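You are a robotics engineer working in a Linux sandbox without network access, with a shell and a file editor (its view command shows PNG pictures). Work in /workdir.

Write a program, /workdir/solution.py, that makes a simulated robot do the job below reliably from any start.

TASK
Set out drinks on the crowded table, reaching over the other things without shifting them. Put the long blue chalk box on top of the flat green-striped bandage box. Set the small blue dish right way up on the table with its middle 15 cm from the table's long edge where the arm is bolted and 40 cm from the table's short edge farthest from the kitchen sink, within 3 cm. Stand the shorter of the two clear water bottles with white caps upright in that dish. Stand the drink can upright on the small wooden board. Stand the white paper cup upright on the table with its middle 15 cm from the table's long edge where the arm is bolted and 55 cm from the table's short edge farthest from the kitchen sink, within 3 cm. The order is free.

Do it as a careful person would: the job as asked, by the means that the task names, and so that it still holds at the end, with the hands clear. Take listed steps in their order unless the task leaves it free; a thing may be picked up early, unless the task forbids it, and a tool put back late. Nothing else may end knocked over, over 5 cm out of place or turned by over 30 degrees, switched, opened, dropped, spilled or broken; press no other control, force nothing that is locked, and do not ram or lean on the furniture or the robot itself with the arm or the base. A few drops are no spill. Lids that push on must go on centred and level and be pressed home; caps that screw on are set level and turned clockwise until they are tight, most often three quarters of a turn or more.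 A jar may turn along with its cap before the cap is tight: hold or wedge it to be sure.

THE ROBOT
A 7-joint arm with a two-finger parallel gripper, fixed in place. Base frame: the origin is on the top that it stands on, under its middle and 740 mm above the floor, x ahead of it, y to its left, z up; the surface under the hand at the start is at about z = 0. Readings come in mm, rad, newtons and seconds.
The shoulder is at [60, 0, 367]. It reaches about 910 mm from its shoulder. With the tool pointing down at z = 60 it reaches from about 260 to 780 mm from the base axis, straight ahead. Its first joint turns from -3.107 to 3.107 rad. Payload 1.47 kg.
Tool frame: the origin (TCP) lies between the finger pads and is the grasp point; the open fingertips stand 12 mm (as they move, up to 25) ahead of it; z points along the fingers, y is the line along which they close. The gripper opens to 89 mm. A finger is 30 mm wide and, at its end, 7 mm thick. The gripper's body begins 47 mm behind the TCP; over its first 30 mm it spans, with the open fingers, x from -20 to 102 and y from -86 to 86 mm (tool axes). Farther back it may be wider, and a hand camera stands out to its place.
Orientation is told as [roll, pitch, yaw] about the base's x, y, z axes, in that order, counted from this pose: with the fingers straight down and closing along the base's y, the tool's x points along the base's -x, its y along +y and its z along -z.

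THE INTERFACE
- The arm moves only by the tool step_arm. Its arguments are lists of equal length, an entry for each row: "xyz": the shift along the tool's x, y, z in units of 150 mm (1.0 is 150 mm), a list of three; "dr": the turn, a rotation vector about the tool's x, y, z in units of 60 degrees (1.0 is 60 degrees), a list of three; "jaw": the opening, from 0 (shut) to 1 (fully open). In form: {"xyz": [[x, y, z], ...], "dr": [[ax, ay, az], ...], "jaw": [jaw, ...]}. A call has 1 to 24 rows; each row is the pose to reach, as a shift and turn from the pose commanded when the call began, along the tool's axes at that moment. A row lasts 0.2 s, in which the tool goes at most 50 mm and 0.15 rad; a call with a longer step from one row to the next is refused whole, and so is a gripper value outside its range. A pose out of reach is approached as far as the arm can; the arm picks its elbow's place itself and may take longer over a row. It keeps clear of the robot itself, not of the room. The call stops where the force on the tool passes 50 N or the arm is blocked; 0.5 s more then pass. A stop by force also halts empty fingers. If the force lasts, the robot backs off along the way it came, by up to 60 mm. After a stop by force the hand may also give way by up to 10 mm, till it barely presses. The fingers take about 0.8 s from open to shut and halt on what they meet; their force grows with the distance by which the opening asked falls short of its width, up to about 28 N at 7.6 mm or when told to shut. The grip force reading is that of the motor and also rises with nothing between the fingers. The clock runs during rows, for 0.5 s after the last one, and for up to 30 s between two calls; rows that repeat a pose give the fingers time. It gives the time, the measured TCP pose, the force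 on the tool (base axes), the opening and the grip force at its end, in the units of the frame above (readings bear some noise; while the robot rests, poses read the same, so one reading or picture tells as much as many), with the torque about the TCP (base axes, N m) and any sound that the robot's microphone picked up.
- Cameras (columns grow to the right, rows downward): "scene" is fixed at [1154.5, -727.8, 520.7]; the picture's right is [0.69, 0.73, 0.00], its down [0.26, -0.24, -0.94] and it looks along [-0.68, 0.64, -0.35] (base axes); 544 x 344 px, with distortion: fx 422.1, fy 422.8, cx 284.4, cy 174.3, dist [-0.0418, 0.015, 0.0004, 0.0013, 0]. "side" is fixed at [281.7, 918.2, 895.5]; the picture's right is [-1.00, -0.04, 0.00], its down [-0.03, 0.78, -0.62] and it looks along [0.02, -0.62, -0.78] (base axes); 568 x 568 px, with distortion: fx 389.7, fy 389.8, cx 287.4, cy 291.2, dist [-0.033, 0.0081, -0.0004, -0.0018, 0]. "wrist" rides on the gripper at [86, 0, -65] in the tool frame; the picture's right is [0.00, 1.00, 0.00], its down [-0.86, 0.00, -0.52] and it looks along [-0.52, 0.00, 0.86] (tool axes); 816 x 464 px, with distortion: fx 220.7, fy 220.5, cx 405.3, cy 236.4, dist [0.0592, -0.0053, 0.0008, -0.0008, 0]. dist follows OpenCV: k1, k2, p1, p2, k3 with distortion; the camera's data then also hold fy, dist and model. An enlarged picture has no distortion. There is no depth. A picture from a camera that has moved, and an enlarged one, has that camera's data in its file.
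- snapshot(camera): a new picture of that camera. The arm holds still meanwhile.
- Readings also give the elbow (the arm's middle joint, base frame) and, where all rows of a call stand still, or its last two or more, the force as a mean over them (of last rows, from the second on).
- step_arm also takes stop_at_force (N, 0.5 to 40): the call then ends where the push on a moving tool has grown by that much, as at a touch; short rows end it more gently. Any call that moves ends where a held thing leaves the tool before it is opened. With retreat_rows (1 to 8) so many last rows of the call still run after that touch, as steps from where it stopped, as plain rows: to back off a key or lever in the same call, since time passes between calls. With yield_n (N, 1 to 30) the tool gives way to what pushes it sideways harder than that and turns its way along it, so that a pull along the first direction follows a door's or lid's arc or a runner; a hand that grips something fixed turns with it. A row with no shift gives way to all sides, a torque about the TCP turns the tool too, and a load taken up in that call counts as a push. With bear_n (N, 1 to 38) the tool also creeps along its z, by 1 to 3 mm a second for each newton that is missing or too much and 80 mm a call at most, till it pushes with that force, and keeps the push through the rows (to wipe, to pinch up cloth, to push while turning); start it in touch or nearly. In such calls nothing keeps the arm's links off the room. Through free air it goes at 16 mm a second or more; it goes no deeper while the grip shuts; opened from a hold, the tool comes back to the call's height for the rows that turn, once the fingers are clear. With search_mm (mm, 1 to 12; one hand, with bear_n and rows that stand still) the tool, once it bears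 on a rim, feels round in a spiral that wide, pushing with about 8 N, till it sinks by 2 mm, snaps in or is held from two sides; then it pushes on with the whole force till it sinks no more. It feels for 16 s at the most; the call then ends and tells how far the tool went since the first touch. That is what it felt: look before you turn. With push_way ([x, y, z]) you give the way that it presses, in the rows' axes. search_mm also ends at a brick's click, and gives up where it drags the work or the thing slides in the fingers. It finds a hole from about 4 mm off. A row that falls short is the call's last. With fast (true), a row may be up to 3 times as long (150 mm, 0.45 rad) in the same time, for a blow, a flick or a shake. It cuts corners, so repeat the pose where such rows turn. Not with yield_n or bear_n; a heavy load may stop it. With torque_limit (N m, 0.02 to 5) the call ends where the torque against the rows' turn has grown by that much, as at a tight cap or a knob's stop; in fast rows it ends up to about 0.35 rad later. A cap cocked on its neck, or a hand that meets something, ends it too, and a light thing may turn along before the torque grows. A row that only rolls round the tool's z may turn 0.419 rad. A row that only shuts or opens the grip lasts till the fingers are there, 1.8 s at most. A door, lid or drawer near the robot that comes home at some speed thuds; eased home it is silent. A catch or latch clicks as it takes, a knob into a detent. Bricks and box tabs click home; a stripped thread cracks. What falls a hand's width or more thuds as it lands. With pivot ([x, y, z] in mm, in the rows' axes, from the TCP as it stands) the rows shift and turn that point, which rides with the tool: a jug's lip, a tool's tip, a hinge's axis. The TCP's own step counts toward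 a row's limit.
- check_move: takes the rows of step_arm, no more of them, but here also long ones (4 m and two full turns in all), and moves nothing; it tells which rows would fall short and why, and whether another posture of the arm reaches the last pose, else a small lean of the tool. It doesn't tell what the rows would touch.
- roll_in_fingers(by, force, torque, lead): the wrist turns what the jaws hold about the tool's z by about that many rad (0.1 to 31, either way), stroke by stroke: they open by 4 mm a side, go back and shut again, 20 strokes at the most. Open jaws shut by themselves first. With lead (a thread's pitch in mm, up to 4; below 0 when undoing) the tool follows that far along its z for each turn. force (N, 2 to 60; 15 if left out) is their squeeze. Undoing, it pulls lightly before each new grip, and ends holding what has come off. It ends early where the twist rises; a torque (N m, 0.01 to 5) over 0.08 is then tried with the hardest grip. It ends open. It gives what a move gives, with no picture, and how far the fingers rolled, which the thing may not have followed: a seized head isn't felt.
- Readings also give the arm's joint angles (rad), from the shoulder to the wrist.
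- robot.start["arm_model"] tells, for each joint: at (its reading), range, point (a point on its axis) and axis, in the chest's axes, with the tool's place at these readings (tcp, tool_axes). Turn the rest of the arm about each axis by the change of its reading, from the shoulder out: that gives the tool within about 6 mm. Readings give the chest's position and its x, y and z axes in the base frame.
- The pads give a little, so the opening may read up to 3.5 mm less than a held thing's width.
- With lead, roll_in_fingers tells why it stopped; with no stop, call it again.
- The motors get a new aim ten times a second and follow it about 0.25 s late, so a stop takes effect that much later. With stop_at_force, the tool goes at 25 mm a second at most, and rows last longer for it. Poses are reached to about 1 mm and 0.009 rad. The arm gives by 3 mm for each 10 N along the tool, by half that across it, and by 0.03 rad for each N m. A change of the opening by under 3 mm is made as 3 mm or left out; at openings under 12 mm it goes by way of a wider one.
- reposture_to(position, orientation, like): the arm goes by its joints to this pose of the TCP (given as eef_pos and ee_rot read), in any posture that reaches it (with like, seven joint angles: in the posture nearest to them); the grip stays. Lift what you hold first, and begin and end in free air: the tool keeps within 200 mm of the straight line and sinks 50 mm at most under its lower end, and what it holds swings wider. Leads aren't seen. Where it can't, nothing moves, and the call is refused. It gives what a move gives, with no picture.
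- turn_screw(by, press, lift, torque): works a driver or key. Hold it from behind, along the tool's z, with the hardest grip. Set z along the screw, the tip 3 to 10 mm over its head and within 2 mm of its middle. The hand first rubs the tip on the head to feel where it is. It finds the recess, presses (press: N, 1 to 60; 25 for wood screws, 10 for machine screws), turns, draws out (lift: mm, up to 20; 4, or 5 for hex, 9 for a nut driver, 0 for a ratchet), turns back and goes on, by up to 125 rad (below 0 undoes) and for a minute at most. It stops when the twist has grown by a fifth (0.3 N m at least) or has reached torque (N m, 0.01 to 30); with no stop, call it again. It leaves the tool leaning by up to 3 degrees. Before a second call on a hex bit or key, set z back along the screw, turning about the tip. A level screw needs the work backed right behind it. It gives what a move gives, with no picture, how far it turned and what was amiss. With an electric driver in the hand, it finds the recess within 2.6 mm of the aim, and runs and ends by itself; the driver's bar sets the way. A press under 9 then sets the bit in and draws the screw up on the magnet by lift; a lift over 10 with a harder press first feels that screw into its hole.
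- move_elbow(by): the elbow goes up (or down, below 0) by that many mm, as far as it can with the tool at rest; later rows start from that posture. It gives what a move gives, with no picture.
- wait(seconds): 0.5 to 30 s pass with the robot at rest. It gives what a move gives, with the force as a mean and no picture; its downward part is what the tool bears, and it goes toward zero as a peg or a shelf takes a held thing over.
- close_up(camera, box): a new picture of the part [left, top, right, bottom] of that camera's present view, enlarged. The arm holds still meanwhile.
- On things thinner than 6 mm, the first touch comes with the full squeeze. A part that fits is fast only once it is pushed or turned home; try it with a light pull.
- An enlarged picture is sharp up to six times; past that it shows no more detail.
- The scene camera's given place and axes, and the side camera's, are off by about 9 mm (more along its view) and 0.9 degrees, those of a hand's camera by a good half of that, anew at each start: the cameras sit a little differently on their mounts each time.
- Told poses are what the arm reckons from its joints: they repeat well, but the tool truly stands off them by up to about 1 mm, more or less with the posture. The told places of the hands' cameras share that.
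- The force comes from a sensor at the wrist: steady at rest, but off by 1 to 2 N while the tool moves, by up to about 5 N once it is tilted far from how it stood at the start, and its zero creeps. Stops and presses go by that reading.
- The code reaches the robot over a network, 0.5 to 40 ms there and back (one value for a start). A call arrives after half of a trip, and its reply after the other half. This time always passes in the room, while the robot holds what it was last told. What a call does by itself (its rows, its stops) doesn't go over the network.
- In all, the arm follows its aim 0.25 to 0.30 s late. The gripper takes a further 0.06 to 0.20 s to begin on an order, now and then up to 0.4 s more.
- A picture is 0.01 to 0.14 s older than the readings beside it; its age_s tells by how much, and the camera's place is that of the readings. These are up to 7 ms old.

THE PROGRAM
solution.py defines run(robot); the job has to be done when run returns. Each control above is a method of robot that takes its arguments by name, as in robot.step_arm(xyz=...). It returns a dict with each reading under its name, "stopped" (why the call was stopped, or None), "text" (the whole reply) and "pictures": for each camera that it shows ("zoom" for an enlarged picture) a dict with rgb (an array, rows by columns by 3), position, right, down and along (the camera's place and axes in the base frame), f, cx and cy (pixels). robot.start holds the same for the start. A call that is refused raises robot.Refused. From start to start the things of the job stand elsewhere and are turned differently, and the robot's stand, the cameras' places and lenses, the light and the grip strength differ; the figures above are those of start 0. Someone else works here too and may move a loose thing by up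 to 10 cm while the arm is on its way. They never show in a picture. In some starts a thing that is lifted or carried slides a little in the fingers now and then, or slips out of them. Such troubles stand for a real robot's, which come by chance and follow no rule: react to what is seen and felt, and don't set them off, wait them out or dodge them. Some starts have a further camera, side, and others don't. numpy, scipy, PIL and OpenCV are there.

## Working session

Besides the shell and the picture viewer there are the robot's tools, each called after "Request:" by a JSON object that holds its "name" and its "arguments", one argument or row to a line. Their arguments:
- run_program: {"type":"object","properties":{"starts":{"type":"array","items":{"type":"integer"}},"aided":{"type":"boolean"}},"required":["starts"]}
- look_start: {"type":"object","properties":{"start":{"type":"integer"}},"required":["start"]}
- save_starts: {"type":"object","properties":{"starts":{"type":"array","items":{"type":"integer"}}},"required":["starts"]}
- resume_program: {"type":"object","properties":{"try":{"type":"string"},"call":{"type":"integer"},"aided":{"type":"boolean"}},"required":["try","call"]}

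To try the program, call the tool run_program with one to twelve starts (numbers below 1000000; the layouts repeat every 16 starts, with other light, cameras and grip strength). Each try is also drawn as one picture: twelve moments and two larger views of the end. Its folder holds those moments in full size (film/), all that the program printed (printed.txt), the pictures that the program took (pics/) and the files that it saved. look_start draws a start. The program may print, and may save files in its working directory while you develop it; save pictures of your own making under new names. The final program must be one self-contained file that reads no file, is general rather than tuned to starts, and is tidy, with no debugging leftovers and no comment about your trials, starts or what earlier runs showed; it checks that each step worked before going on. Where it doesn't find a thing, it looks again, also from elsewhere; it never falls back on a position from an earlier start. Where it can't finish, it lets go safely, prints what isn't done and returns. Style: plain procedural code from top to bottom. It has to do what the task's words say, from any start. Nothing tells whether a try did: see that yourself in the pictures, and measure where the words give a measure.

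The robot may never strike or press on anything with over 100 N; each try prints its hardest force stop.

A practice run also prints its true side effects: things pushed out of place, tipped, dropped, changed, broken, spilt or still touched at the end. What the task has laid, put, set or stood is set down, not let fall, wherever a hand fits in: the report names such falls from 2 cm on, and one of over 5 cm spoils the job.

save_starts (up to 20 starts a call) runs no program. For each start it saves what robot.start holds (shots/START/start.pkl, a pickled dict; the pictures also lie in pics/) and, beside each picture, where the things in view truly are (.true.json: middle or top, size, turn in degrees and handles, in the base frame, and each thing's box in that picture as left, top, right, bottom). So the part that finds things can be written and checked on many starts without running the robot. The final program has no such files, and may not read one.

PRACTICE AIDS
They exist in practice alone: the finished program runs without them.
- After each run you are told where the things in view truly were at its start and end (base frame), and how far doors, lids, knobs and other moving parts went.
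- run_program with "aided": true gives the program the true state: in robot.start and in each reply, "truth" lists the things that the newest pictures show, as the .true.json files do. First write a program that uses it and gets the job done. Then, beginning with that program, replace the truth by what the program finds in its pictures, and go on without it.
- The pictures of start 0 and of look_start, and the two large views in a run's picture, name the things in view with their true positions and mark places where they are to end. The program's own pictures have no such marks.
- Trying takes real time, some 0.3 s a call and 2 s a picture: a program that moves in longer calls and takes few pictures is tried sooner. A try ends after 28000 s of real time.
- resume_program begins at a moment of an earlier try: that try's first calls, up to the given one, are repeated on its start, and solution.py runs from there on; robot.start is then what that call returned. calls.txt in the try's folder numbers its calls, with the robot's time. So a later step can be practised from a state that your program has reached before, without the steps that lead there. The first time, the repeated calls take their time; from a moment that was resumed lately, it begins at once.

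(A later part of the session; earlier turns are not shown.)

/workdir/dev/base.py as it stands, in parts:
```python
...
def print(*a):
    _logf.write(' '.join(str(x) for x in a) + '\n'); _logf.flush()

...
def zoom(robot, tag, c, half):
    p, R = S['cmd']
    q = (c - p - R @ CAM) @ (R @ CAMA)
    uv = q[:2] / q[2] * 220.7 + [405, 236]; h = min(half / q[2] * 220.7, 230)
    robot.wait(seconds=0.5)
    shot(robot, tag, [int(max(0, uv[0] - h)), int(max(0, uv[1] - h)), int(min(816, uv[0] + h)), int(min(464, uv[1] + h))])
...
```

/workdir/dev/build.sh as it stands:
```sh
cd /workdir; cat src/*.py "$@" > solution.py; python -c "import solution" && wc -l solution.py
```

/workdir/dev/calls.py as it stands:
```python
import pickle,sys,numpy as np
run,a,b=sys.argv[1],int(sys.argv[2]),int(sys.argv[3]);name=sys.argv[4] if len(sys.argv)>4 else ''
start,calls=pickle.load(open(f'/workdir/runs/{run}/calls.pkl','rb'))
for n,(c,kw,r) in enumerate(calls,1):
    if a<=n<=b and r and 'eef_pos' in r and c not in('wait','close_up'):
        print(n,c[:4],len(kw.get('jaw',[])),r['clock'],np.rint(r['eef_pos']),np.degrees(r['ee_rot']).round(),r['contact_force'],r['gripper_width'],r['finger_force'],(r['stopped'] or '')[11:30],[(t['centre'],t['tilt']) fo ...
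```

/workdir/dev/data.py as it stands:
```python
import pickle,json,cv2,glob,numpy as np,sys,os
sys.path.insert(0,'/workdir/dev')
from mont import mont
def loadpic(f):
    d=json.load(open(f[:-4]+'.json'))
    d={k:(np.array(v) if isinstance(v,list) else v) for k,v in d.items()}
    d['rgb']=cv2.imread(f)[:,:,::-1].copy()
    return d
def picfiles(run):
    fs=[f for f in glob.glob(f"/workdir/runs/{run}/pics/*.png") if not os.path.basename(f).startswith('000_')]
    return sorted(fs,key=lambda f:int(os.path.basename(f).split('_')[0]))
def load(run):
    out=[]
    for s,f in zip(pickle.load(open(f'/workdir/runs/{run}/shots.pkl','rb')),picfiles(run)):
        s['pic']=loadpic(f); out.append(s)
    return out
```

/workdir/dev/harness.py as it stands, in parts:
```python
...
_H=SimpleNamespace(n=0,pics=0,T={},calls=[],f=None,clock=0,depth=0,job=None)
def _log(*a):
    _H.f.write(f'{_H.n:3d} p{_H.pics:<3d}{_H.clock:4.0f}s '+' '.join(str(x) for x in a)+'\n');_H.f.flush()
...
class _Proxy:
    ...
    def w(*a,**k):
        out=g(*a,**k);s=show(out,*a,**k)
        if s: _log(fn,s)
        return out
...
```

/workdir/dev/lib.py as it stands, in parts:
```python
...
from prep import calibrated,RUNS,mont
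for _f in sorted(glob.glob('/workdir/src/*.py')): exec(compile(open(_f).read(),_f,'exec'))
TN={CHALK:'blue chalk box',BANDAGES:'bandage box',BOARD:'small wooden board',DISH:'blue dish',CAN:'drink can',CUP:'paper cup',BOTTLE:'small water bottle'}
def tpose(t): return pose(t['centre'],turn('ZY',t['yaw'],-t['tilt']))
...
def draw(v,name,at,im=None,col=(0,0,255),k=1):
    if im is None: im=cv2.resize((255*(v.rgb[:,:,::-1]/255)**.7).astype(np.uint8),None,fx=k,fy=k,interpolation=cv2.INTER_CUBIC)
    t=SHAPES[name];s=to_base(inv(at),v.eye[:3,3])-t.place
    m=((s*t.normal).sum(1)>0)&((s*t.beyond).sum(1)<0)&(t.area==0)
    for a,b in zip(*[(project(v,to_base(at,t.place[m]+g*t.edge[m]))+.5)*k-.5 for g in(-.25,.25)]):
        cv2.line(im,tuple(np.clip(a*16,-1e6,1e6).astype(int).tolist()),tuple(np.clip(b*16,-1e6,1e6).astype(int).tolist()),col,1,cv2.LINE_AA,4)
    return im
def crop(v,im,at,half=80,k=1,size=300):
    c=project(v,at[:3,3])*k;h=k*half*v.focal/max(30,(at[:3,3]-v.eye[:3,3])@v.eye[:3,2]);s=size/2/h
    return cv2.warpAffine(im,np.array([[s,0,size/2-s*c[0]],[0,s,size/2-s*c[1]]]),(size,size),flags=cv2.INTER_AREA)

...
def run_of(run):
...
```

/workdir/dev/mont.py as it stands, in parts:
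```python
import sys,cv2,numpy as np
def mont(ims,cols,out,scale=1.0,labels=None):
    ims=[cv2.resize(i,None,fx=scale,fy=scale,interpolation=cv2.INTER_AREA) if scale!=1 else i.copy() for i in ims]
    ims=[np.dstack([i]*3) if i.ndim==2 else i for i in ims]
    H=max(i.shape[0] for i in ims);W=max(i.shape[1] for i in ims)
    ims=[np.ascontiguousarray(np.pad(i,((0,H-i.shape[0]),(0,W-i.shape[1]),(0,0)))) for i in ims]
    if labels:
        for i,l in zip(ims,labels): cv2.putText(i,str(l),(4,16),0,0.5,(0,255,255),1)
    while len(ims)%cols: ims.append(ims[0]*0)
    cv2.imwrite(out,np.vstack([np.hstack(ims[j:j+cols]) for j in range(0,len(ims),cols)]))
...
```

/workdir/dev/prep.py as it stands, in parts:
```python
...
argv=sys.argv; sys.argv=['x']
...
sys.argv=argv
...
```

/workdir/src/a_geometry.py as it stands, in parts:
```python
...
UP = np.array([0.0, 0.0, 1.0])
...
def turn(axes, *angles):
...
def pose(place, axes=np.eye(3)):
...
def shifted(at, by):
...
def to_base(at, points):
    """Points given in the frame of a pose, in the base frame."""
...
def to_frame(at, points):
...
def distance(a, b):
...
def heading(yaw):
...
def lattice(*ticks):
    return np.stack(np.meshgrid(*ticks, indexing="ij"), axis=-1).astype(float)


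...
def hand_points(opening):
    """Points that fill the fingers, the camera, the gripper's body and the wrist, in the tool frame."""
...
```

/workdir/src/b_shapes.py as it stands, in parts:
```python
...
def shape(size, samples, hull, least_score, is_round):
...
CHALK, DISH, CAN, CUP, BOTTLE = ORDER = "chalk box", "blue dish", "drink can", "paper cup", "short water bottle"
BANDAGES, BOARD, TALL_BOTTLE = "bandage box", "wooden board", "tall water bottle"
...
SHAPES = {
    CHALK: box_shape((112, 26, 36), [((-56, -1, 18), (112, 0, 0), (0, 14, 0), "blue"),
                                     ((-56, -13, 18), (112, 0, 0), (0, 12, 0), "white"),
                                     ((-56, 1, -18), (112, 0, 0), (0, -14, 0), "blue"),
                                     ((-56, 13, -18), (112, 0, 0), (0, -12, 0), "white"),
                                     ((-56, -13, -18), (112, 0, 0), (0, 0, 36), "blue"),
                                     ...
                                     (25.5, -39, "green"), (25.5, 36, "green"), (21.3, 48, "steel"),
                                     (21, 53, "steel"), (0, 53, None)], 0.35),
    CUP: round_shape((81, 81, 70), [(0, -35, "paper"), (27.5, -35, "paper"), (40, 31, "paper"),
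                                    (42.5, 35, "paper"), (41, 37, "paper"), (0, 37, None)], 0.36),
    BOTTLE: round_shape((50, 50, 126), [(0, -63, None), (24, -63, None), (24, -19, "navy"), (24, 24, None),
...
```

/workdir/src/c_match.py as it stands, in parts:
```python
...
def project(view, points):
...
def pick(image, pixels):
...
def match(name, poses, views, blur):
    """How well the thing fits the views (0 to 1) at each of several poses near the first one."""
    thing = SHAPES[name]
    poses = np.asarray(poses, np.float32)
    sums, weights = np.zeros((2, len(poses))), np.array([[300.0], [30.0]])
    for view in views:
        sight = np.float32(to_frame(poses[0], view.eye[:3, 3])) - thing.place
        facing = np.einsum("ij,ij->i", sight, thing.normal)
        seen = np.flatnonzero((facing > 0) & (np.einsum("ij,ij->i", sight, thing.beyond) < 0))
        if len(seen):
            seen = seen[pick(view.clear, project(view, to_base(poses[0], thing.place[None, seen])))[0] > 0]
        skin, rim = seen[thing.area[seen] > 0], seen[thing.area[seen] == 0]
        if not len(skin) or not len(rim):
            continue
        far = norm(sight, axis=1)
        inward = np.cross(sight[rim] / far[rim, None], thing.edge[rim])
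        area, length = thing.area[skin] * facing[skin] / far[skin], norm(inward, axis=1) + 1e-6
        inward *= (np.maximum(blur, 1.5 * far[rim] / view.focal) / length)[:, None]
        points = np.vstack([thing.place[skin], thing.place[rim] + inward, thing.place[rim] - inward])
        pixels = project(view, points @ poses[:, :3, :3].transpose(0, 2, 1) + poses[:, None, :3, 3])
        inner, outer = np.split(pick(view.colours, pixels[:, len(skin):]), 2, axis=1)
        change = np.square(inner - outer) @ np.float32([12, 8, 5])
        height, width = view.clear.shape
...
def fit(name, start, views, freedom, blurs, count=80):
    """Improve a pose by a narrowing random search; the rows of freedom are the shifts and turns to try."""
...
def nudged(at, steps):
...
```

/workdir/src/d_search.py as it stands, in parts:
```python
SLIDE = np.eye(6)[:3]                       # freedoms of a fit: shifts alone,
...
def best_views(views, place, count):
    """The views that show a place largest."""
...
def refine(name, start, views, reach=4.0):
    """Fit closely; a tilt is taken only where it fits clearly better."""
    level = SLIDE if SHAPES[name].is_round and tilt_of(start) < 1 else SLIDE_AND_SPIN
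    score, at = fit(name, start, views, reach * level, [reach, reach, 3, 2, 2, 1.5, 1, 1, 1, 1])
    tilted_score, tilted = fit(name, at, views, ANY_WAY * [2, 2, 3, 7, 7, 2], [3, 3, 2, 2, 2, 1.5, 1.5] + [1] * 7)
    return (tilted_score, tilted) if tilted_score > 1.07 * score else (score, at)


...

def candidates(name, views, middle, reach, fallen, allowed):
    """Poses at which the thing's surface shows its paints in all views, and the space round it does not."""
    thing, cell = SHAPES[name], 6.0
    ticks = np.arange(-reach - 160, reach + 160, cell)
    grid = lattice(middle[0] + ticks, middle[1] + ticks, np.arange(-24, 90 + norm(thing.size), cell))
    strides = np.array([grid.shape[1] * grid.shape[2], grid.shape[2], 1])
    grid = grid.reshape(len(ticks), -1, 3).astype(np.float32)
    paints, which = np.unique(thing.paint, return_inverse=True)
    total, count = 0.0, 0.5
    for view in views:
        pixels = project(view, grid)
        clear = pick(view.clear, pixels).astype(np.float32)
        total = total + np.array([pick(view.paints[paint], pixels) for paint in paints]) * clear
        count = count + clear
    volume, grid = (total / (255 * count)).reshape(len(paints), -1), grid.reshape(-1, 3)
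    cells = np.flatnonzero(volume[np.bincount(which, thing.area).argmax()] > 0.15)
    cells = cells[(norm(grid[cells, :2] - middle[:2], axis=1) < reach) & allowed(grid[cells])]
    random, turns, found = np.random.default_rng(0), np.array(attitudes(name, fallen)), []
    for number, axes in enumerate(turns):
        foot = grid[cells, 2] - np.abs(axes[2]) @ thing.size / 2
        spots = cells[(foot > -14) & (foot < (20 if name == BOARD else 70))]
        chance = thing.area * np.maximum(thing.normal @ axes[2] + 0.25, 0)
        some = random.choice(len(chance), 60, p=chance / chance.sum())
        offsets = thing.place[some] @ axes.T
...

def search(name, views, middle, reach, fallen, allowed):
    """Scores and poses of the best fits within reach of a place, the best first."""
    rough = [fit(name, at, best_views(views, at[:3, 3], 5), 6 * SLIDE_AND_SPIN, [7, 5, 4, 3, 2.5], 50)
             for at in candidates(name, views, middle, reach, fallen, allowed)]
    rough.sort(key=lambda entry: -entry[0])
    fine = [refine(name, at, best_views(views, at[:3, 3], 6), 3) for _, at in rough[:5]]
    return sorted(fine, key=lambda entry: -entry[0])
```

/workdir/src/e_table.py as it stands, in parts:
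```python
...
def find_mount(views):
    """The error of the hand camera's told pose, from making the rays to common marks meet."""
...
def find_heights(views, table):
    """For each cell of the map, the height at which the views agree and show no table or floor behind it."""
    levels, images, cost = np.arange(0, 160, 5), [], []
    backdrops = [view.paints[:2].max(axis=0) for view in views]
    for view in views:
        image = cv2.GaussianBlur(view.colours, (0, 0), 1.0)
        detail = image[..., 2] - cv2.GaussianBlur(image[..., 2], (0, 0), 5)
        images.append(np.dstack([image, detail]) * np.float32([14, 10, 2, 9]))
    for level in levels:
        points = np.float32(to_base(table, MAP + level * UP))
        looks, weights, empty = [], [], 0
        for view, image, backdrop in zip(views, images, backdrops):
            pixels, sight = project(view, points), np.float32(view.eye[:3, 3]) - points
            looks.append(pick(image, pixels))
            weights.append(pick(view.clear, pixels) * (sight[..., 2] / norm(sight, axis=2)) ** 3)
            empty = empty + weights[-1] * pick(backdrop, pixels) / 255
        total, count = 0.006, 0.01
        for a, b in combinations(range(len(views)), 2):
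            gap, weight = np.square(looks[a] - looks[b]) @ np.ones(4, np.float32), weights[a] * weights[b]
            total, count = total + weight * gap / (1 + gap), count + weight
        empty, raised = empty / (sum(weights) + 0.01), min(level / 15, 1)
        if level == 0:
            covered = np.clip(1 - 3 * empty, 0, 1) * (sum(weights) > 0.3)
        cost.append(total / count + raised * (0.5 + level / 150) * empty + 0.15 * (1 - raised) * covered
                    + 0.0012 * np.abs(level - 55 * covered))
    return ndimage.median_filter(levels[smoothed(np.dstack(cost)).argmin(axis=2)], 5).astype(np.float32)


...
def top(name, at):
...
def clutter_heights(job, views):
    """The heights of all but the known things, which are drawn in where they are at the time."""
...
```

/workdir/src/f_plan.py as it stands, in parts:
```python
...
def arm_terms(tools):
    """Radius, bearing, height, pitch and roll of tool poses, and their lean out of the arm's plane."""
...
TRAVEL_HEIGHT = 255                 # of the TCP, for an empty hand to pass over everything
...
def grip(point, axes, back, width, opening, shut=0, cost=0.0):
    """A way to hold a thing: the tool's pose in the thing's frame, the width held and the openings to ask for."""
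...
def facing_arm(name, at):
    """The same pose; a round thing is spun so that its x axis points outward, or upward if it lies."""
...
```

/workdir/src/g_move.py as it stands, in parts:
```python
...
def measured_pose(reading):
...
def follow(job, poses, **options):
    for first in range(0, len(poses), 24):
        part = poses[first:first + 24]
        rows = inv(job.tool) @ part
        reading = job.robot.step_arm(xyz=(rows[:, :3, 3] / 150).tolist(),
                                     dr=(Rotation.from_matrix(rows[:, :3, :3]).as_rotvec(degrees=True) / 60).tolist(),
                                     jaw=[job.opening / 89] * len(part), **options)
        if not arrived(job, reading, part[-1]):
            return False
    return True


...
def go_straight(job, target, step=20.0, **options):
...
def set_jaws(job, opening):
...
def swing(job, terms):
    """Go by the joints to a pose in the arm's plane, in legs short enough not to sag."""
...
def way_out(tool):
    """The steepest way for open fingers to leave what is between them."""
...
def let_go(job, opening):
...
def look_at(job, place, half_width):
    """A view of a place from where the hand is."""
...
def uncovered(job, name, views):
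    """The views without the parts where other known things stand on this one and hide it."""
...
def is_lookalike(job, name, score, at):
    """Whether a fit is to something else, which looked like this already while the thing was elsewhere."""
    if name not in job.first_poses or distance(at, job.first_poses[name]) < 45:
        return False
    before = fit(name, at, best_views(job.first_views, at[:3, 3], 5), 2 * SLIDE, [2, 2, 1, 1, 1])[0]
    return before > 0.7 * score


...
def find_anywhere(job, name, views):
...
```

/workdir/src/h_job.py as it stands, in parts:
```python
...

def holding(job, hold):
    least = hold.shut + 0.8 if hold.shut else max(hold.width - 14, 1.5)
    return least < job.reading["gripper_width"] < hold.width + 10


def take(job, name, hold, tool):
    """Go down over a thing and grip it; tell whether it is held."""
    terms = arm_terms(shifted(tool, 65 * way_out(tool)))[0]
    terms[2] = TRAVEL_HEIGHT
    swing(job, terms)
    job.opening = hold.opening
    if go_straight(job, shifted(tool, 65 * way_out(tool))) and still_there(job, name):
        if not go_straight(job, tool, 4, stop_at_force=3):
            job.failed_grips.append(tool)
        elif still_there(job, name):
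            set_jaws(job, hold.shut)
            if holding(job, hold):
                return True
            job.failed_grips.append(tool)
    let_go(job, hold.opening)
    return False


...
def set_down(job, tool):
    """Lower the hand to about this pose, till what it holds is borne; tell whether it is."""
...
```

```bash
cd /workdir && for r in "191 194" "221 224" "251 254" "290 292" "319 322" "358 374"; do python dev/calls.py 013_start103 $r 'paper cup'; echo; done; cat > tmp/t7.py <<'E'
exec(open('/workdir/dev/lib.py').read())
out=[]
job=run_of('013_start103')
for v in job.V(49,57,65,76,84,96,97,98,114,115):
    at=pose(v.T[TN[CUP]]['centre']);out.append(crop(v,draw(v,CUP,at),at,80,1,250))
mont(out,5,'/workdir/tmp/a.png')
E
python tmp/t7.py
```

```text
192 step 2 255.1 [ 494. -627.  104.] [  0.  18. 125.] [-0.5, 1.0, 3.0] 67.1 5.5  [([494.0, -628.0, 80.0], 0)]
193 step 10 257.0 [ 493. -627.  144.] [  0.  18. 125.] [0.0, 0.3, -0.1] 66.0 0.1 row 8: the held thi [([493.0, -628.0, 80.0], 0)]
194 step 2 258.4 [ 493. -626.  144.] [  0.  18. 125.] [0.0, 0.2, -0.3] 88.9 0.0  [([493.0, -628.0, 80.0], 0)]

222 step 2 287.8 [ 494. -628.  102.] [  0.  18. 125.] [0.0, 0.1, 0.0] 69.2 9.1 row 2: the held thi [([494.0, -629.0, 80.0], 0)]
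223 step 10 290.4 [ 494. -627.  158.] [  0.  18. 125.] [0.0, 0.6, -0.7] 66.8 4.9  [([494.0, -629.0, 135.0], 0)]
224 step 2 291.7 [ 494. -627.  158.] [  0.  18. 125.] [0.0, 0.5, -0.5] 88.9 0.1  [([498.0, -633.0, 80.0], 0)]

252 step 2 323.4 [ 499. -633.  101.] [  0.  24. 125.] [0.1, -0.2, 0.2] 68.4 5.2  [([500.0, -635.0, 82.0], 0)]
253 step 11 326.2 [ 498. -632.  166.] [  0.  24. 125.] [-0.3, 0.3, -0.5] 66.3 3.3  [([499.0, -635.0, 147.0], 0)]
254 step 2 327.5 [ 498. -632.  166.] [  0.  24. 125.] [-0.1, 0.3, -0.3] 88.9 0.1  [([504.0, -636.0, 80.0], 0)]

291 step 2 368.1 [ 505. -636.  101.] [  0.  24. 125.] [-0.1, 0.6, 2.5] 64.7 4.7  [([504.0, -636.0, 80.0], 0)]
292 step 2 369.4 [ 505. -636.   99.] [  0.  24. 125.] [0.2, 0.4, -0.4] 88.4 0.0  [([504.0, -636.0, 80.0], 0)]

320 step 2 402.6 [ 506. -636.  102.] [ -0. -30. -85.] [-0.6, 1.2, 2.5] 67.1 5.1  [([505.0, -638.0, 80.0], 0)]
321 step 12 405.6 [ 506. -636.  169.] [ -0. -30. -85.] [0.2, 0.2, -0.5] 66.8 3.9  [([505.0, -637.0, 147.0], 0)]
322 step 2 406.9 [ 505. -636.  168.] [ -0. -30. -85.] [0.2, 0.3, -0.4] 88.9 0.1  [([506.0, -637.0, 80.0], 0)]

359 step 2 451.0 [ 506. -637.   99.] [  0. -30. -85.] [-0.2, 0.1, -0.6] 67.6 9.1 row 2: the held thi [([506.0, -639.0, 81.0], 1)]
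360 step 12 452.8 [ 505. -637.  139.] [  0. -30. -85.] [-0.1, 0.4, -0.5] 67.1 2.1 row 7: the held thi [([504.0, -642.0, 93.0], 2)]
361 step 5 454.3 [ 506. -637.  169.] [  0. -30. -85.] [0.0, 0.3, -0.5] 67.1 2.9  [([505.0, -642.0, 122.0], 2)]
362 repo 0 455.4 [ 506. -636.  168.] [ 12. -23. -84.] [0.0, 0.3, -0.8] 67.1 2.2  [([513.0, -636.0, 122.0], 11)]
363 repo 0 456.7 [ 530. -502.  169.] [  14.  -11. -100.] [0.2, 0.3, -0.3] 67.1 3.0  [([541.0, -494.0, 124.0], 22)]
364 repo 0 457.9 [ 528. -375.  207.] [   8.   -2. -117.] [0.2, 0.0, -0.6] 67.1 2.7  [([540.0, -362.0, 164.0], 29)]
365 repo 0 459.4 [ 500. -261.  212.] [  -1.   -0. -134.] [0.4, 0.4, -0.7] 67.1 2.4  [([511.0, -246.0, 169.0], 30)]
366 repo 0 460.8 [ 451. -162.  212.] [  -9.   -7. -151.] [0.3, 0.3, -0.5] 67.1 2.9  [([459.0, -148.0, 168.0], 26)]
367 repo 0 462.1 [384. -83. 128.] [  -9.  -18. -167.] [0.3, 0.0, -0.4] 67.1 2.4  [([387.0, -74.0, 83.0], 16)]
368 repo 0 463.4 [304. -27. 112.] [ -0. -30. 174.] [0.3, 0.0, 0.1] 67.1 2.2  [([300.0, -25.0, 65.0], 2)]
369 step 1 464.2 [304. -27. 112.] [ -0. -30. 174.] [0.2, 0.1, 0.0] 67.1 3.1  [([300.0, -25.0, 65.0], 3)]
371 step 24 468.1 [304. -27.  81.] [ -0. -30. 174.] [0.6, 0.2, -0.6] 66.3 2.5 row 12: the force o [([300.0, -26.0, 36.0], 2)]
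373 step 2 471.1 [305. -27.  82.] [ -0. -30. 174.] [0.4, 0.3, -0.5] 88.9 0.0  [([299.0, -26.0, 35.0], 0)]
374 step 5 472.6 [305. -27. 127.] [ -0. -30. 174.] [0.4, 0.5, -0.4] 88.9 0.0  [([299.0, -26.0, 35.0], 0)]
```

View /workdir/tmp/a.png

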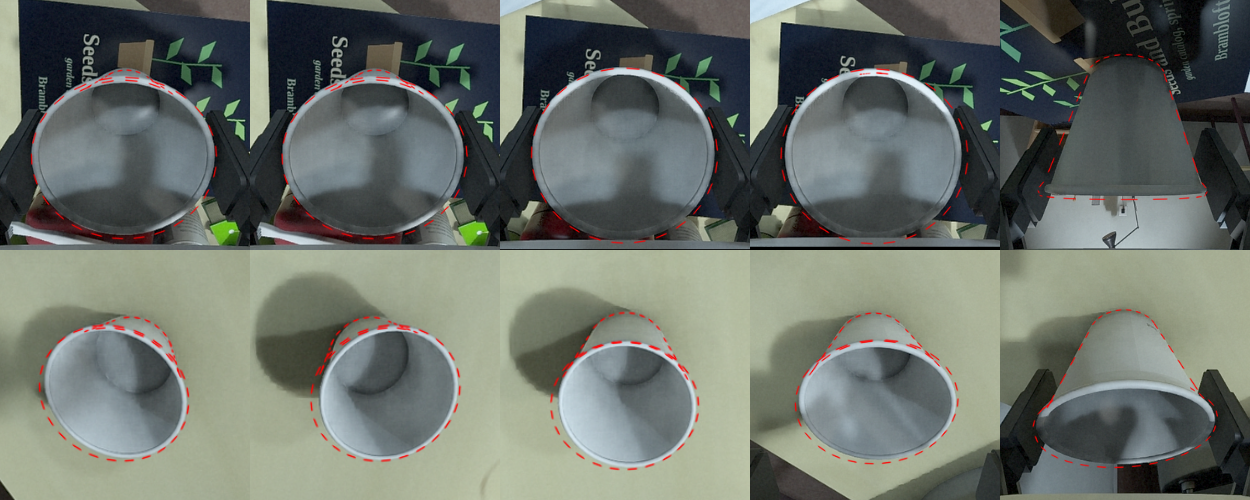

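```bash
cd /workdir && cat > dev/exp1.py <<'E'


def _run(robot):
    job = SimpleNamespace(robot=robot, reading=robot.start, tool=measured_pose(robot.start), opening=89,
                          mount=np.eye(4), things={}, first_poses={}, upset=set(), failed_grips=[],table_colour=[0,-.3,5])
    swing(job,(600,-10,255,15,0));look_at(job,np.array([756,-130,80]),150)
    def st(tag): t=_H.T['paper cup'];_log(tag,job.reading['gripper_width'],job.reading['finger_force'],job.reading['contact_force'],t['centre'],t['tilt'],t['size'])
    for hold in [grip(20*UP-37*heading(0),turn("ZYZ",0,-11,90),0,2,34),grip(22*UP-37*heading(90),turn("ZYZ",90,-11,-90)@turn('y',-20),0,2,34)]+[grip(22*UP,turn('y',-12),0,70,89,s) for s in (77,73)]:
        at=facing_arm(CUP,pose(_H.T['paper cup']['centre']));tool=at@hold.tool
        terms=arm_terms(tool)[0];terms[2]=200;swing(job,terms);job.opening=hold.opening
        go_straight(job,shifted(tool,65*way_out(tool)));look_at(job,at[:3,3],70)
        go_straight(job,tool,4,stop_at_force=3);set_jaws(job,hold.shut);st('shut')
        go_straight(job,shifted(tool,40*UP),6);look_at(job,at[:3,3]+40*UP,70);st('lifted')
        set_down(job,tool);st('down');set_jaws(job,hold.opening);go_straight(job,shifted(tool,65*way_out(tool)),10);look_at(job,at[:3,3],70);st('left')
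    set_jaws(job,0);st('empty shut');job.reading=robot.wait(seconds=.5);st('empty shut')
E
sh dev/build.sh dev/harness.py dev/exp1.py
```

```text
1230 solution.py
```

Request:
{"name": "run_program", "arguments": {
  "starts": [115],
  "aided": true
}}

```text
start 115: the program ran to its end; ended at 119 s after 82 calls; force stops 0; side effects: blue box doesn't lie flat; picture: runs/014_start115/film.png
truly, at the start (base frame, mm): blue chalk box middle [491.0, 172.0, 43.0], turned 43.0 degrees; bandage box middle [660.0, 355.0, 31.0], turned 33.0 degrees; blue dish middle [549.0, 240.0, 24.0], turned 45.0 degrees; bare table strip top [120.0, 120.0, 0.0], turned 45.0 degrees; small water bottle middle [769.0, 328.0, 63.0], turned -5.0 degrees; drink can middle [338.0, 126.0, 53.0], turned -17.0 degrees; small wooden board middle [509.0, 195.0, 6.0], turned 45.0 degrees; paper cup middle [756.0, -129.0, 80.0], turned 18.0 degrees; low grey mug middle [503.0, 6.0, 32.0], turned 70.0 degrees; green cup middle [596.0, 56.0, 29.0], turned 100.0 degrees; white mug middle [549.0, -95.0, 42.0], turned -128.0 degrees; green cup middle [441.0, -157.0, 29.0], turned -139.0 degrees; toothbrush middle [649.0, -57.0, 69.0], turned 72.0 degrees; vitamin bottle cap middle [582.0, -155.0, 71.0], turned 150.0 degrees; marker cap middle [384.0, -217.0, 72.0], turned -24.0 degrees; red tin lid middle [640.0, -75.0, 52.0], turned to -0.0 degrees (shut 0.0, open 108.0)
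truly, at the end (base frame, mm): blue chalk box middle [491.0, 172.0, 43.0], turned 43.0 degrees; bandage box middle [660.0, 355.0, 31.0], turned 33.0 degrees; blue dish middle [549.0, 240.0, 24.0], turned 45.0 degrees; bare table strip top [120.0, 120.0, 0.0], turned 45.0 degrees; small water bottle middle [769.0, 328.0, 63.0], turned -5.0 degrees; drink can middle [338.0, 126.0, 53.0], turned -17.0 degrees; small wooden board middle [509.0, 195.0, 6.0], turned 45.0 degrees; paper cup middle [771.0, -128.0, 80.0], turned 15.0 degrees; thick catalog cover middle [742.0, -153.0, 44.0], turned to -0.0 degrees (shut 0.0, open 175.0); thick catalog middle [742.0, -153.0, 22.0], turned 164.0 degrees; toothbrush middle [649.0, -57.0, 69.0], turned 72.0 degrees; red tin lid middle [640.0, -75.0, 52.0], turned to -0.0 degrees (shut 0.0, open 108.0); red tin middle [639.0, -75.0, 19.0], turned 74.0 degrees; vitamin bottle cap middle [582.0, -155.0, 71.0], turned 150.0 degrees; vitamin bottle middle [582.0, -155.0, 37.0], turned 150.0 degrees; phone lid middle [779.0, 66.0, 18.0], turned to -0.0 degrees (shut 0.0, open 155.0)
truly, parts that move: red tin lid turns from 0 (shut) to 108 (open) degrees: -0 at the start, -0 to -0 on the way, -0 at the end; thick catalog cover turns from 0 (shut) to 175 (open) degrees: -0 at the start, -0 to -0 on the way, -0 at the end; phone lid turns from 0 (shut) to 155 (open) degrees: -0 at the start, -0 to -0 on the way, -0 at the end
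```

```bash
cd /workdir && grep -v "moved\|the force on" runs/014_start115/log.txt | cut -c14-120; python dev/mont.py tmp/a.png 6 0.3 runs/014_start115/pics/*zoom.png >/dev/null; python - <<'E'
import glob,cv2,numpy as np
f=sorted(glob.glob('/workdir/runs/014_start115/pics/*zoom.png'))[1:]
im=[cv2.resize(cv2.imread(x)[:,108:708],None,fx=.42,fy=.42,interpolation=cv2.INTER_AREA) for x in f]
cv2.imwrite('/workdir/tmp/a.png',np.vstack([np.hstack([cv2.resize(i,(252,193)) for i in im[k:k+6]]) for k in (0,6)]))
E
```

```text
 shut 6.6 27.7 [-0.2, 0.0, 0.2] [753.0, -128.0, 80.0] 1 [81.0, 79.0, 70.0]
 lifted 6.6 28.0 [-0.1, 0.2, -0.3] [753.0, -128.0, 120.0] 1 [81.0, 79.0, 70.0]
 set_down True [671,-11,100,11,-90,0] dz-0.4 F[0.4,0.0,0.4] q[-0.2,0.9,-0.0,1.5,0.0,0.6,1.6]
 down 6.6 27.6 [0.4, 0.0, 0.4] [754.0, -128.0, 80.0] 1 [81.0, 79.0, 70.0]
 left 33.9 0.0 [0.0, 0.1, -0.2] [754.0, -128.0, 80.0] 0 [81.0, 79.0, 70.0]
 shut 8.6 28.3 [-0.1, 0.0, 0.1] [756.0, -132.0, 81.0] 2 [81.0, 79.0, 70.0]
 lifted 8.6 27.8 [0.2, 0.0, 0.1] [756.0, -132.0, 120.0] 2 [81.0, 79.0, 70.0]
 set_down True [706,-13,102,20,179,11] dz0.5 F[-0.3,-0.1,0.8] q[-0.8,1.1,0.7,1.4,-0.6,0.5,-2.9]
 down 8.6 28.0 [-0.3, -0.1, 0.8] [756.0, -132.0, 81.0] 2 [81.0, 79.0, 70.0]
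 left 33.5 0.1 [-0.5, 0.4, 0.2] [755.0, -131.0, 80.0] 0 [81.0, 79.0, 70.0]
 shut 77.2 1.5 [0.3, 1.0, 2.6] [767.0, -127.0, 79.0] 1 [81.0, 79.0, 70.0]
 lifted 76.8 0.1 [-0.1, 0.0, -0.1] [768.0, -126.0, 80.0] 0 [81.0, 79.0, 70.0]
 set_down True [708,-11,132,12,180,0] dz29.5 F[0.3,0.3,0.8] q[-0.4,0.9,0.3,1.3,-0.3,0.7,-3.0]
 down 77.2 0.3 [0.3, 0.3, 0.8] [770.0, -128.0, 80.0] 0 [81.0, 79.0, 70.0]
 left 88.9 0.0 [0.2, 0.0, 0.3] [770.0, -128.0, 80.0] 0 [81.0, 79.0, 70.0]
 shut 73.7 2.2 [-0.2, 0.3, 1.7] [771.0, -128.0, 80.0] 0 [81.0, 79.0, 70.0]
 lifted 73.7 1.0 [-0.1, 0.5, 0.1] [771.0, -128.0, 120.0] 0 [81.0, 79.0, 70.0]
    stopped: stopped in row 20: the held thing le [770,-128,100] F [-0.5,0.1,1.6] w 74.1
 set_down True [722,-10,100,12,-180,0] dz-2.4 F[-0.7,0.0,0.1] q[-0.4,1.1,0.3,1.2,-0.3,0.7,-3.0]
 down 73.7 1.5 [-0.7, 0.0, 0.1] [771.0, -128.0, 80.0] 0 [81.0, 79.0, 70.0]
 left 88.9 0.2 [-0.2, -0.2, 0.0] [771.0, -128.0, 80.0] 0 [81.0, 79.0, 70.0]
 empty shut 0.0 21.9 [-0.1, -0.1, 0.0] [771.0, -128.0, 80.0] 0 [81.0, 79.0, 70.0]
 empty shut 0.0 21.9 [-0.1, -0.3, 0.1] [771.0, -128.0, 80.0] 0 [81.0, 79.0, 70.0]
 cpu 1
```

View /workdir/tmp/a.png

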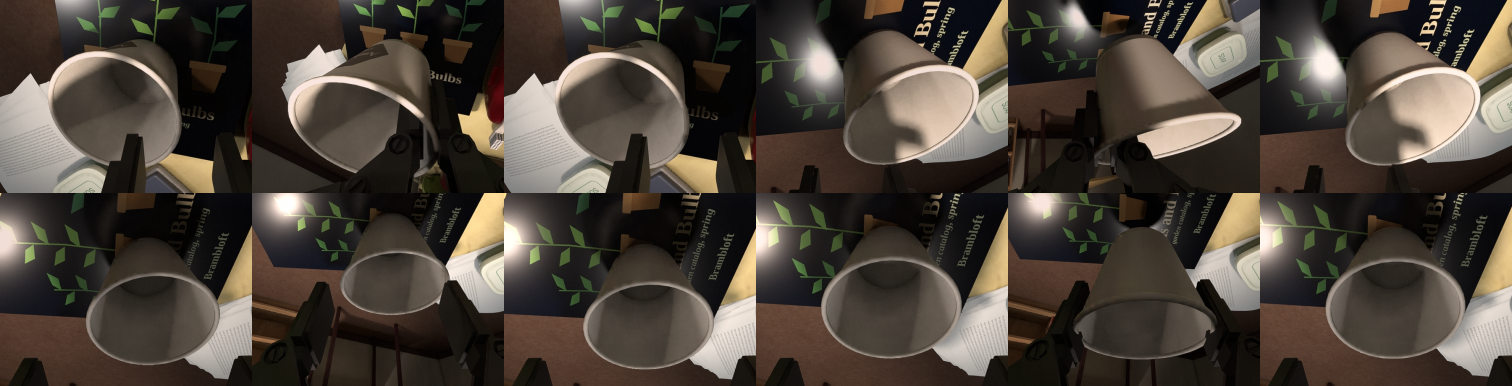

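```bash
cd /workdir && cat > dev/stats.py <<'E'
import sys,glob,re,collections,numpy as np
S=collections.defaultdict(list)
for f in sorted(sum((glob.glob(f'/workdir/runs/{p}_*/log.txt') for p in sys.argv[1:]),[])):
    k=f.split('start')[1].split('/')[0]
    for l in open(f):
        m=re.search(r'search (.*?) (r\d+)( fallen)? (0\.\d+) (\S+) t(\d+)(?: err(\S+) T(\d+))?(?: \| (0\.\d+) d(\d+))?',l)
        if m: S[m[1][:12],m[2]].append((float(m[4]),k,np.linalg.norm(eval(m[7])) if m[7] else 0,abs(int(m[6])-int(m[8])) if m[8] else 0,float(m[9])/float(m[4]) if m[9] else 0))
        m=re.search(r'still_there (.*?) (True|FALSE) (0\.\d+) d(\S+)',l)
        if m: S[m[1][:12],'still'].append((float(m[3]),k,float(m[4]),m[2]=='FALSE',0))
for k,v in sorted(S.items()):
    v.sort();w=lambda i:max(v,key=lambda e:e[i])
    print(f'{k[0]:12s} {k[1]:5s} n{len(v):<3d} min {v[0][0]}({v[0][1]}) med {v[len(v)//2][0]} err {w(2)[2]:.0f}({w(2)[1]}) tilt {w(3)[3]}({w(3)[1]}) rival {w(4)[4]:.2f}({w(4)[1]})')
E
python dev/stats.py 012 013; cat > tmp/t8.py <<'E'
exec(open('/workdir/dev/lib.py').read())
import resource;m=lambda s:print(s,resource.getrusage(0).ru_maxrss//1024,round(time.process_time(),1))
m('import')
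import tracemalloc
job=run_of('013_start123');job.S[13:]=[];tracemalloc.start()
def m(s): print(s,[x>>20 for x in tracemalloc.get_traced_memory()],round(time.process_time(),1));tracemalloc.reset_peak()
V=job.V(*range(1,13));m('views');find_mount(V);m('mount');job.upset=set();job.first_poses={}
find_anywhere(job,CHALK,V);m('chalk');find_anywhere(job,BOARD,V);m('board');clutter_heights(job,V);m('heights')
E
python tmp/t8.py
```

```text
bandage box  r140  n23  min 0.52(0) med 0.69 err 4(123) tilt 0(0) rival 0.00(0)
bandage box  r620  n13  min 0.69(110) med 0.73 err 4(123) tilt 0(110) rival 0.00(110)
bandage box  still n11  min 0.29(121) med 0.35 err 2(121) tilt False(121) rival 0.00(121)
blue dish    r140  n48  min 0.77(123) med 0.8 err 3(123) tilt 0(123) rival 0.00(123)
blue dish    r620  n13  min 0.78(0) med 0.8 err 4(9) tilt 0(0) rival 0.00(0)
blue dish    still n35  min 0.35(123) med 0.64 err 32(112) tilt True(112) rival 0.00(123)
chalk box    r140  n35  min 0.55(9) med 0.63 err 3(0) tilt 1(120) rival 0.80(112)
chalk box    r620  n14  min 0.51(9) med 0.55 err 2(0) tilt 1(9) rival 0.84(127)
chalk box    still n24  min 0.54(9) med 0.68 err 2(117) tilt False(9) rival 0.00(9)
drink can    r140  n37  min 0.34(110) med 0.38 err 3(110) tilt 3(110) rival 0.56(110)
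drink can    r620  n13  min 0.42(117) med 0.48 err 3(9) tilt 0(117) rival 0.86(117)
drink can    still n24  min 0.34(117) med 0.39 err 8(110) tilt True(110) rival 0.00(117)
paper cup    r140  n58  min 0.35(103) med 0.61 err 7(103) tilt 7(103) rival 0.86(121)
paper cup    r620  n14  min 0.38(103) med 0.58 err 674(103) tilt 169(103) rival 0.97(103)
paper cup    still n44  min 0.18(103) med 0.51 err 14(103) tilt True(103) rival 0.00(103)
short water  r140  n33  min 0.41(130) med 0.46 err 3(0) tilt 0(130) rival 0.67(110)
short water  r620  n13  min 0.61(110) med 0.64 err 3(0) tilt 0(110) rival 0.00(110)
short water  still n22  min 0.42(110) med 0.5 err 2(115) tilt False(110) rival 0.00(110)
tall water b r620  n13  min 0.49(9) med 0.54 err 0(9) tilt 0(9) rival 0.00(9)
wooden board r140  n24  min 0.6(112) med 0.64 err 3(110) tilt 0(112) rival 0.00(112)
wooden board r620  n11  min 0.5(9) med 0.55 err 4(117) tilt 0(9) rival 0.82(130)
wooden board still n11  min 0.46(117) med 0.49 err 1(9) tilt False(117) rival 0.00(117)
import 97 0.7
views [98, 117] 2.8
mount [98, 139] 5.8
chalk [99, 268] 10.8
board [99, 331] 15.0
heights [99, 262] 19.4
```

```bash
cd /workdir && python - <<'E'
s=open('src/d_search.py').read()
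a=s.index('def candidates');b=s.index('def search(')
s=s[:a]+'''def paint_volume(views, grid, paints):
    """How much each point of a grid looks like each paint, as a mean over the views."""
    slabs = []
    for slab in np.array_split(grid, 16):
        total, count = 0.0, 0.5
        for view in views:
            pixels = project(view, slab.reshape(len(slab), -1, 3))
            clear = pick(view.clear, pixels).astype(np.float32)
            total = total + np.array([pick(view.paints[paint], pixels) for paint in paints]) * clear
            count = count + clear
        slabs.append((total / (255 * count)).reshape(len(paints), -1))
    return np.hstack(slabs)


def candidates(name, views, middle, reach, fallen, allowed):
    """Poses at which the thing's surface shows its paints in all views, and the space round it does not."""
    thing, cell = SHAPES[name], 6.0
    ticks = np.arange(-reach - 160, reach + 160, cell)
    grid = lattice(middle[0] + ticks, middle[1] + ticks, np.arange(-24, 90 + min(norm(thing.size), 200), cell))
    strides = np.array([grid.shape[1] * grid.shape[2], grid.shape[2], 1])
    paints, which = np.unique(thing.paint, return_inverse=True)
    volume, grid = paint_volume(views, grid, paints), grid.reshape(-1, 3)
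'''+s[s.index('    cells = np.flatnonzero(volume'):]
open('src/d_search.py','w').write(s)
s=open('src/a_geometry.py').read()
s=s.replace('np.stack(np.meshgrid(*ticks, indexing="ij"), axis=-1).astype(float)','np.stack(np.meshgrid(*map(np.float32, ticks), indexing="ij", copy=False), axis=-1)')
open('src/a_geometry.py','w').write(s)
s=open('src/e_table.py').read()
s=s.replace('''    return ndimage.median_filter(levels[smoothed''','''    return ndimage.median_filter(levels[smoothed''')
open('src/e_table.py','w').write(s)
E
python tmp/t8.py; cat > tmp/t9.py <<'E'
exec(open('/workdir/dev/lib.py').read())
out=[]
for k in (117,130,121,110):
    job=run_of(f'013_start{k}');V=job.V(*range(1,13));T=V[-1].T
    for n in (CAN,BOARD,CUP):
        c=np.array(T[TN[n]]['centre'])
        ok=lambda p:np.all(np.abs(to_frame(job.table, p)[:, :2] + [520, 390]) < [560, 420], axis=1)
        R=search(n,uncovered(job,n,V),to_base(job.table,(-450,-390,0)),620,False,lambda p:ok(p)&(norm((p-c)[:,:2],axis=1)>(130 if n==BOARD else 70)))
        print(k,n,[(round(float(s),2),to_frame(job.table,a[:3,3]).round().tolist()) for s,a in R[:2]])
        v=best_views(V,R[0][1][:3,3],1)[0];out.append(crop(v,draw(v,n,R[0][1]),R[0][1],100,1,200))
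mont(out,6,'/workdir/tmp/a.png')
E
python tmp/t9.py
```

```text
import 94 0.7
views [98, 117] 2.8
mount [98, 139] 5.7
chalk [99, 181] 10.1
board [99, 178] 13.7
heights [99, 262] 17.7
117 drink can [(0.36, [-1063.0, -499.0, 136.0]), (0.24, [-820.0, -234.0, 80.0])]
117 wooden board [(0.26, [-1025.0, -614.0, -9.0]), (0.26, [-998.0, -600.0, 14.0])]
117 paper cup [(0.42, [-462.0, -576.0, 46.0]), (0.42, [-462.0, -577.0, 45.0])]
130 drink can [(0.26, [-39.0, -558.0, 81.0]), (0.25, [-800.0, -229.0, 95.0])]
130 wooden board [(0.2, [-1026.0, -597.0, 14.0]), (0.2, [-969.0, -630.0, 10.0])]
130 paper cup [(0.39, [-463.0, -578.0, 46.0]), (0.39, [-463.0, -578.0, 46.0])]
121 drink can [(0.27, [-351.0, -753.0, 72.0]), (0.27, [-351.0, -753.0, 72.0])]
121 wooden board [(0.21, [-921.0, -645.0, 35.0]), (0.21, [-920.0, -645.0, 35.0])]
121 paper cup [(0.35, [-764.0, -790.0, 29.0]), (0.35, [-763.0, -788.0, 31.0])]
110 drink can [(0.29, [-1062.0, -467.0, 166.0]), (0.26, [-414.0, -531.0, 111.0])]
110 wooden board [(0.4, [-979.0, -630.0, 4.0]), (0.4, [-979.0, -630.0, 4.0])]
110 paper cup [(0.38, [-463.0, -580.0, 46.0]), (0.38, [-463.0, -580.0, 46.0])]
```

View /workdir/tmp/a.png

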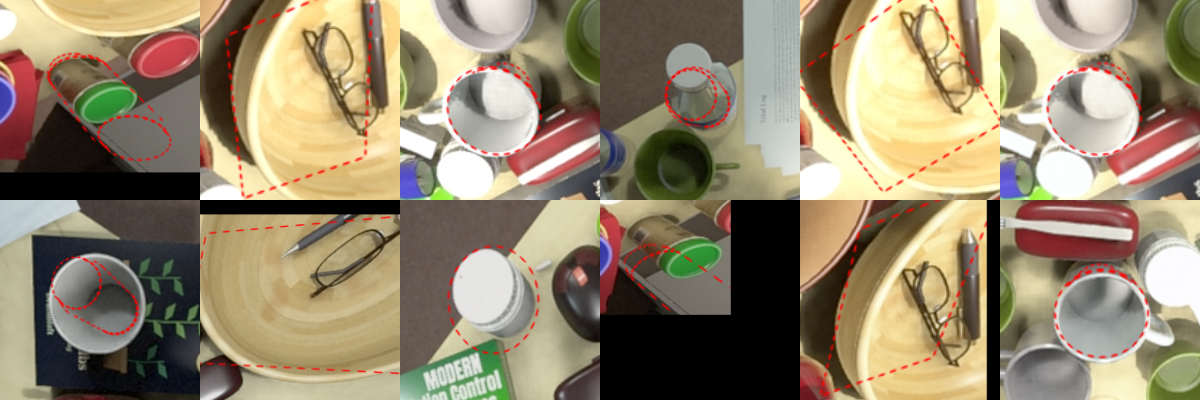

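```bash
cd /workdir && cat > dev/ed.py <<'E'
import glob
def rep(a,b,n=1):
    hit=[f for f in sorted(glob.glob('/workdir/src/*.py')) if a in open(f).read()]
    assert len(hit)==1 and open(hit[0]).read().count(a)==n,(hit,a)
    s=open(hit[0]).read().replace(a,b);open(hit[0],'w').write(s)
def fn(name,new):
    import re
    for f in sorted(glob.glob('/workdir/src/*.py')):
        s=open(f).read();m=re.search(rf'^def {name}\(.*?\n\n\n',s,re.S|re.M)
        if m: open(f,'w').write(s[:m.start()]+(new.strip('\n')+'\n\n\n' if new else '')+s[m.end():]);return
    raise KeyError(name)
E
python - <<'E'
exec(open('dev/ed.py').read())
rep('''        if not len(skin) or not len(rim):
            continue''','''        if not len(skin) or not len(rim):
            weights += 3 * doubt
            continue''')
rep('''    sums, weights = np.zeros((2, len(poses))), np.array([[300.0], [30.0]])''','''    doubt = np.array([[300.0], [30.0]])     # surface and outline that count as not matched
    sums, weights = np.zeros((2, len(poses))), doubt.copy()''')
rep('(0, 53, None)], 0.35)','(0, 53, None)], 0.3)');rep('(0, 37, None)], 0.36)','(0, 37, None)], 0.3)')
rep('1.07 * score','1.12 * score')
rep('''    rough.sort(key=lambda entry: -entry[0])
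    fine = [refine(name, at, best_views(views, at[:3, 3], 6), 3) for _, at in rough[:5]]
''','''    distinct = []
    for _, at in sorted(rough, key=lambda entry: -entry[0]):
        if all(distance(at, other) > 8 or at[:3, 2] @ other[:3, 2] < 0.98 for other in distinct):
            distinct.append(at)
    fine = [refine(name, at, best_views(views, at[:3, 3], 6), 3) for at in distinct[:5]]
''')
rep('''    """Whether a fit is to something else, which looked like this already while the thing was elsewhere."""
''','''    """Whether a fit is to another known thing, or to one that looked like this while the thing was elsewhere."""
    if any(distance(at, other) < 18 for other in job.things.values()):
        return True
''')
fn('holding','''
def holding(job):
    return job.reading["gripper_width"] > 1.5 and job.reading["finger_force"] > 0.7
''')
rep('''            if holding(job, hold):
''','''            if holding(job) and abs(job.reading["gripper_width"] - hold.width) < 12:
''')
rep('holding(job, hold)','holding(job)',3)
rep('''            return False
        on_base''','''            return False
        job.things[name] = job.tool @ inv(hold.tool)
        on_base''')
E
cat > tmp/t10.py <<'E'
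exec(open('/workdir/dev/lib.py').read())
import collections
D=[]
for k in (121,123,130,117,115,112,110,120):
    job=run_of(f'013_start{k}');job.things={};seq=[]
    for s in job.S[13:]:
        f,n=s.tag[0]
        if f=='locate':
            seq.append(s.n)
            if len(seq)==3:
                t=s.T[TN[n]];at=tpose(t) if not SHAPES[n].is_round else pose(t['centre']);V=uncovered(job,n,job.V(*seq));seq=[]
                job.things[n]=max((refine(n,a,V,2) for a in ([at,at@pose(0,turn('z',180))] if n in(CHALK,BANDAGES) else [at])),key=lambda e:e[0])[1]
        if f=='still_there' and norm(job.things[n][:3,3]-s.T[TN[n]]['centre'])<8:
            held=s.tag[1][1] if s.tag[1][0]=='deliver' else None
            if held: t=s.T[TN[held]];job.things[held]=tpose(t)
            v=uncovered(job,n,job.V(s.n))[0];at=job.things[n]
            def test(at):
                sc,seen=fit(n,at,[v],2*SLIDE[:2],[3,3,2,2,1.5,1.5])
                g=lattice(np.arange(-108,109,6),np.arange(-108,109,6),[0]).reshape(-1,3);g=g[np.argsort(norm(g,axis=1))];g=g[norm(g,axis=1)<110]
                m=match(n,nudged(at,np.c_[g,0*g]),[v],4);near=norm(g,axis=1)<10
                return sc,distance(seen,at),m[near].max(),m[near].max()/m.max()
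            for d in (0,16,30,60,100):
                for a in ([0] if d==0 else np.random.rand(2)*360): D.append((n,bool(held),d,k,*test(shifted(at,d*heading(a)))))
pickle.dump(D,open('/workdir/tmp/still.pkl','wb'))
for n,h in sorted({d[:2] for d in D}):
    A=np.array([d[2:] for d in D if d[:2]==(n,h)],float);Z=A[A[:,0]==0]
    print(f'{n[:10]:10s}',h*1,len(Z),'sc',Z[:,2].min().round(2),'d',Z[:,3].max().round(1),'near',Z[:,4].min().round(2),'ratio',Z[:,5].min().round(2),'| moved:',[(d,float(A[(A[:,0]==d)&(A[:,3]<10),2].max(initial=0).round(2)),float(A[A[:,0]==d,5].max().round(2))) for d in (16,30,60,100)])
E
python tmp/t10.py
```

```text
bandage bo 1 8 sc 0.0 d 2.2 near 0.0 ratio nan | moved: [(16, 0.43, nan), (30, 0.27, 0.73), (60, 0.1, 0.51), (100, 0.11, nan)]
blue dish  0 17 sc 0.6 d 2.0 near 0.71 ratio 1.0 | moved: [(16, 0.0, 0.95), (30, 0.22, 0.58), (60, 0.19, 0.56), (100, 0.17, 0.46)]
blue dish  1 8 sc 0.65 d 0.7 near 0.66 ratio 1.0 | moved: [(16, 0.3, nan), (30, 0.25, nan), (60, 0.08, nan), (100, 0.04, 0.16)]
chalk box  0 18 sc 0.57 d 1.8 near 0.53 ratio 1.0 | moved: [(16, 0.62, 0.98), (30, 0.46, 0.89), (60, 0.36, 0.89), (100, 0.29, nan)]
drink can  0 18 sc 0.36 d 3.4 near 0.41 ratio 1.0 | moved: [(16, 0.37, 0.99), (30, 0.27, 0.81), (60, 0.19, 0.77), (100, 0.18, 0.72)]
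paper cup  0 26 sc 0.38 d 5.5 near 0.39 ratio 1.0 | moved: [(16, 0.36, 1.0), (30, 0.29, 0.94), (60, 0.21, 0.61), (100, 0.18, 0.7)]
short wate 0 16 sc 0.42 d 2.3 near 0.43 ratio 1.0 | moved: [(16, 0.24, 0.84), (30, 0.21, 0.65), (60, 0.19, 0.75), (100, 0.22, 0.98)]
wooden boa 1 8 sc 0.6 d 0.9 near 0.62 ratio 1.0 | moved: [(16, 0.55, 0.93), (30, 0.52, 0.93), (60, 0.45, 0.8), (100, 0.39, 0.94)]/workdir/tmp/t10.py:21: RuntimeWarning: invalid value encountered in scalar divide
  return sc,distance(seen,at),m[near].max(),m[near].max()/m.max()
```

```bash
cd /workdir && python - <<'E'
exec(open('dev/ed.py').read())
fn('still_there','''
def still_there(job, name):
    """Whether, in a picture from where the hand is, a thing fits its known place better than any other nearby."""
    at, ticks = job.things[name], np.arange(-108, 109, 6)
    shifts = np.array(sorted(lattice(ticks, ticks, [0]).reshape(-1, 3), key=norm))
    scores = match(name, nudged(at, shifts @ SLIDE), uncovered(job, name, [look_at(job, at[:3, 3], 130)]), 4)
    return scores[norm(shifts, axis=1) < 10].max() >= scores.max()
''')
fn('take','''
def take(job, name, hold, tool):
    """Go down over a thing, watching that it stays put, and grip it; tell whether it is held."""
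    way = way_out(tool)
    tips = to_base(tool, hand_points(hold.opening))[:, 2].min()
    hover = shifted(tool, (top(name, job.things[name]) + 6 - tips) * way)
    terms = arm_terms(shifted(hover, 35 * way))[0]
    terms[2] = TRAVEL_HEIGHT
    swing(job, terms)
    job.opening = hold.opening
    if go_straight(job, shifted(hover, 35 * way)) and all(
            go_straight(job, stage, 4, stop_at_force=2.5) and still_there(job, name) for stage in (hover, tool)):
        set_jaws(job, hold.shut)
        if holding(job) and abs(job.reading["gripper_width"] - hold.width) < 12:
            return True
    job.failed_grips.append(tool)
    let_go(job, hold.opening)
    return False
''')
E
grep -n "def grips" -A 28 src/f_plan.py | head -5
```

```text
65:def grips(name):
66-    if name == DISH:
67-        return [grip(13 * UP - 46 * heading(spin), turn("ZYZ", spin, -17, roll), 7, 7, 30)
68-                for spin, roll in product(range(0, 360, 15), (-90, 90))]
69-    found = []
```

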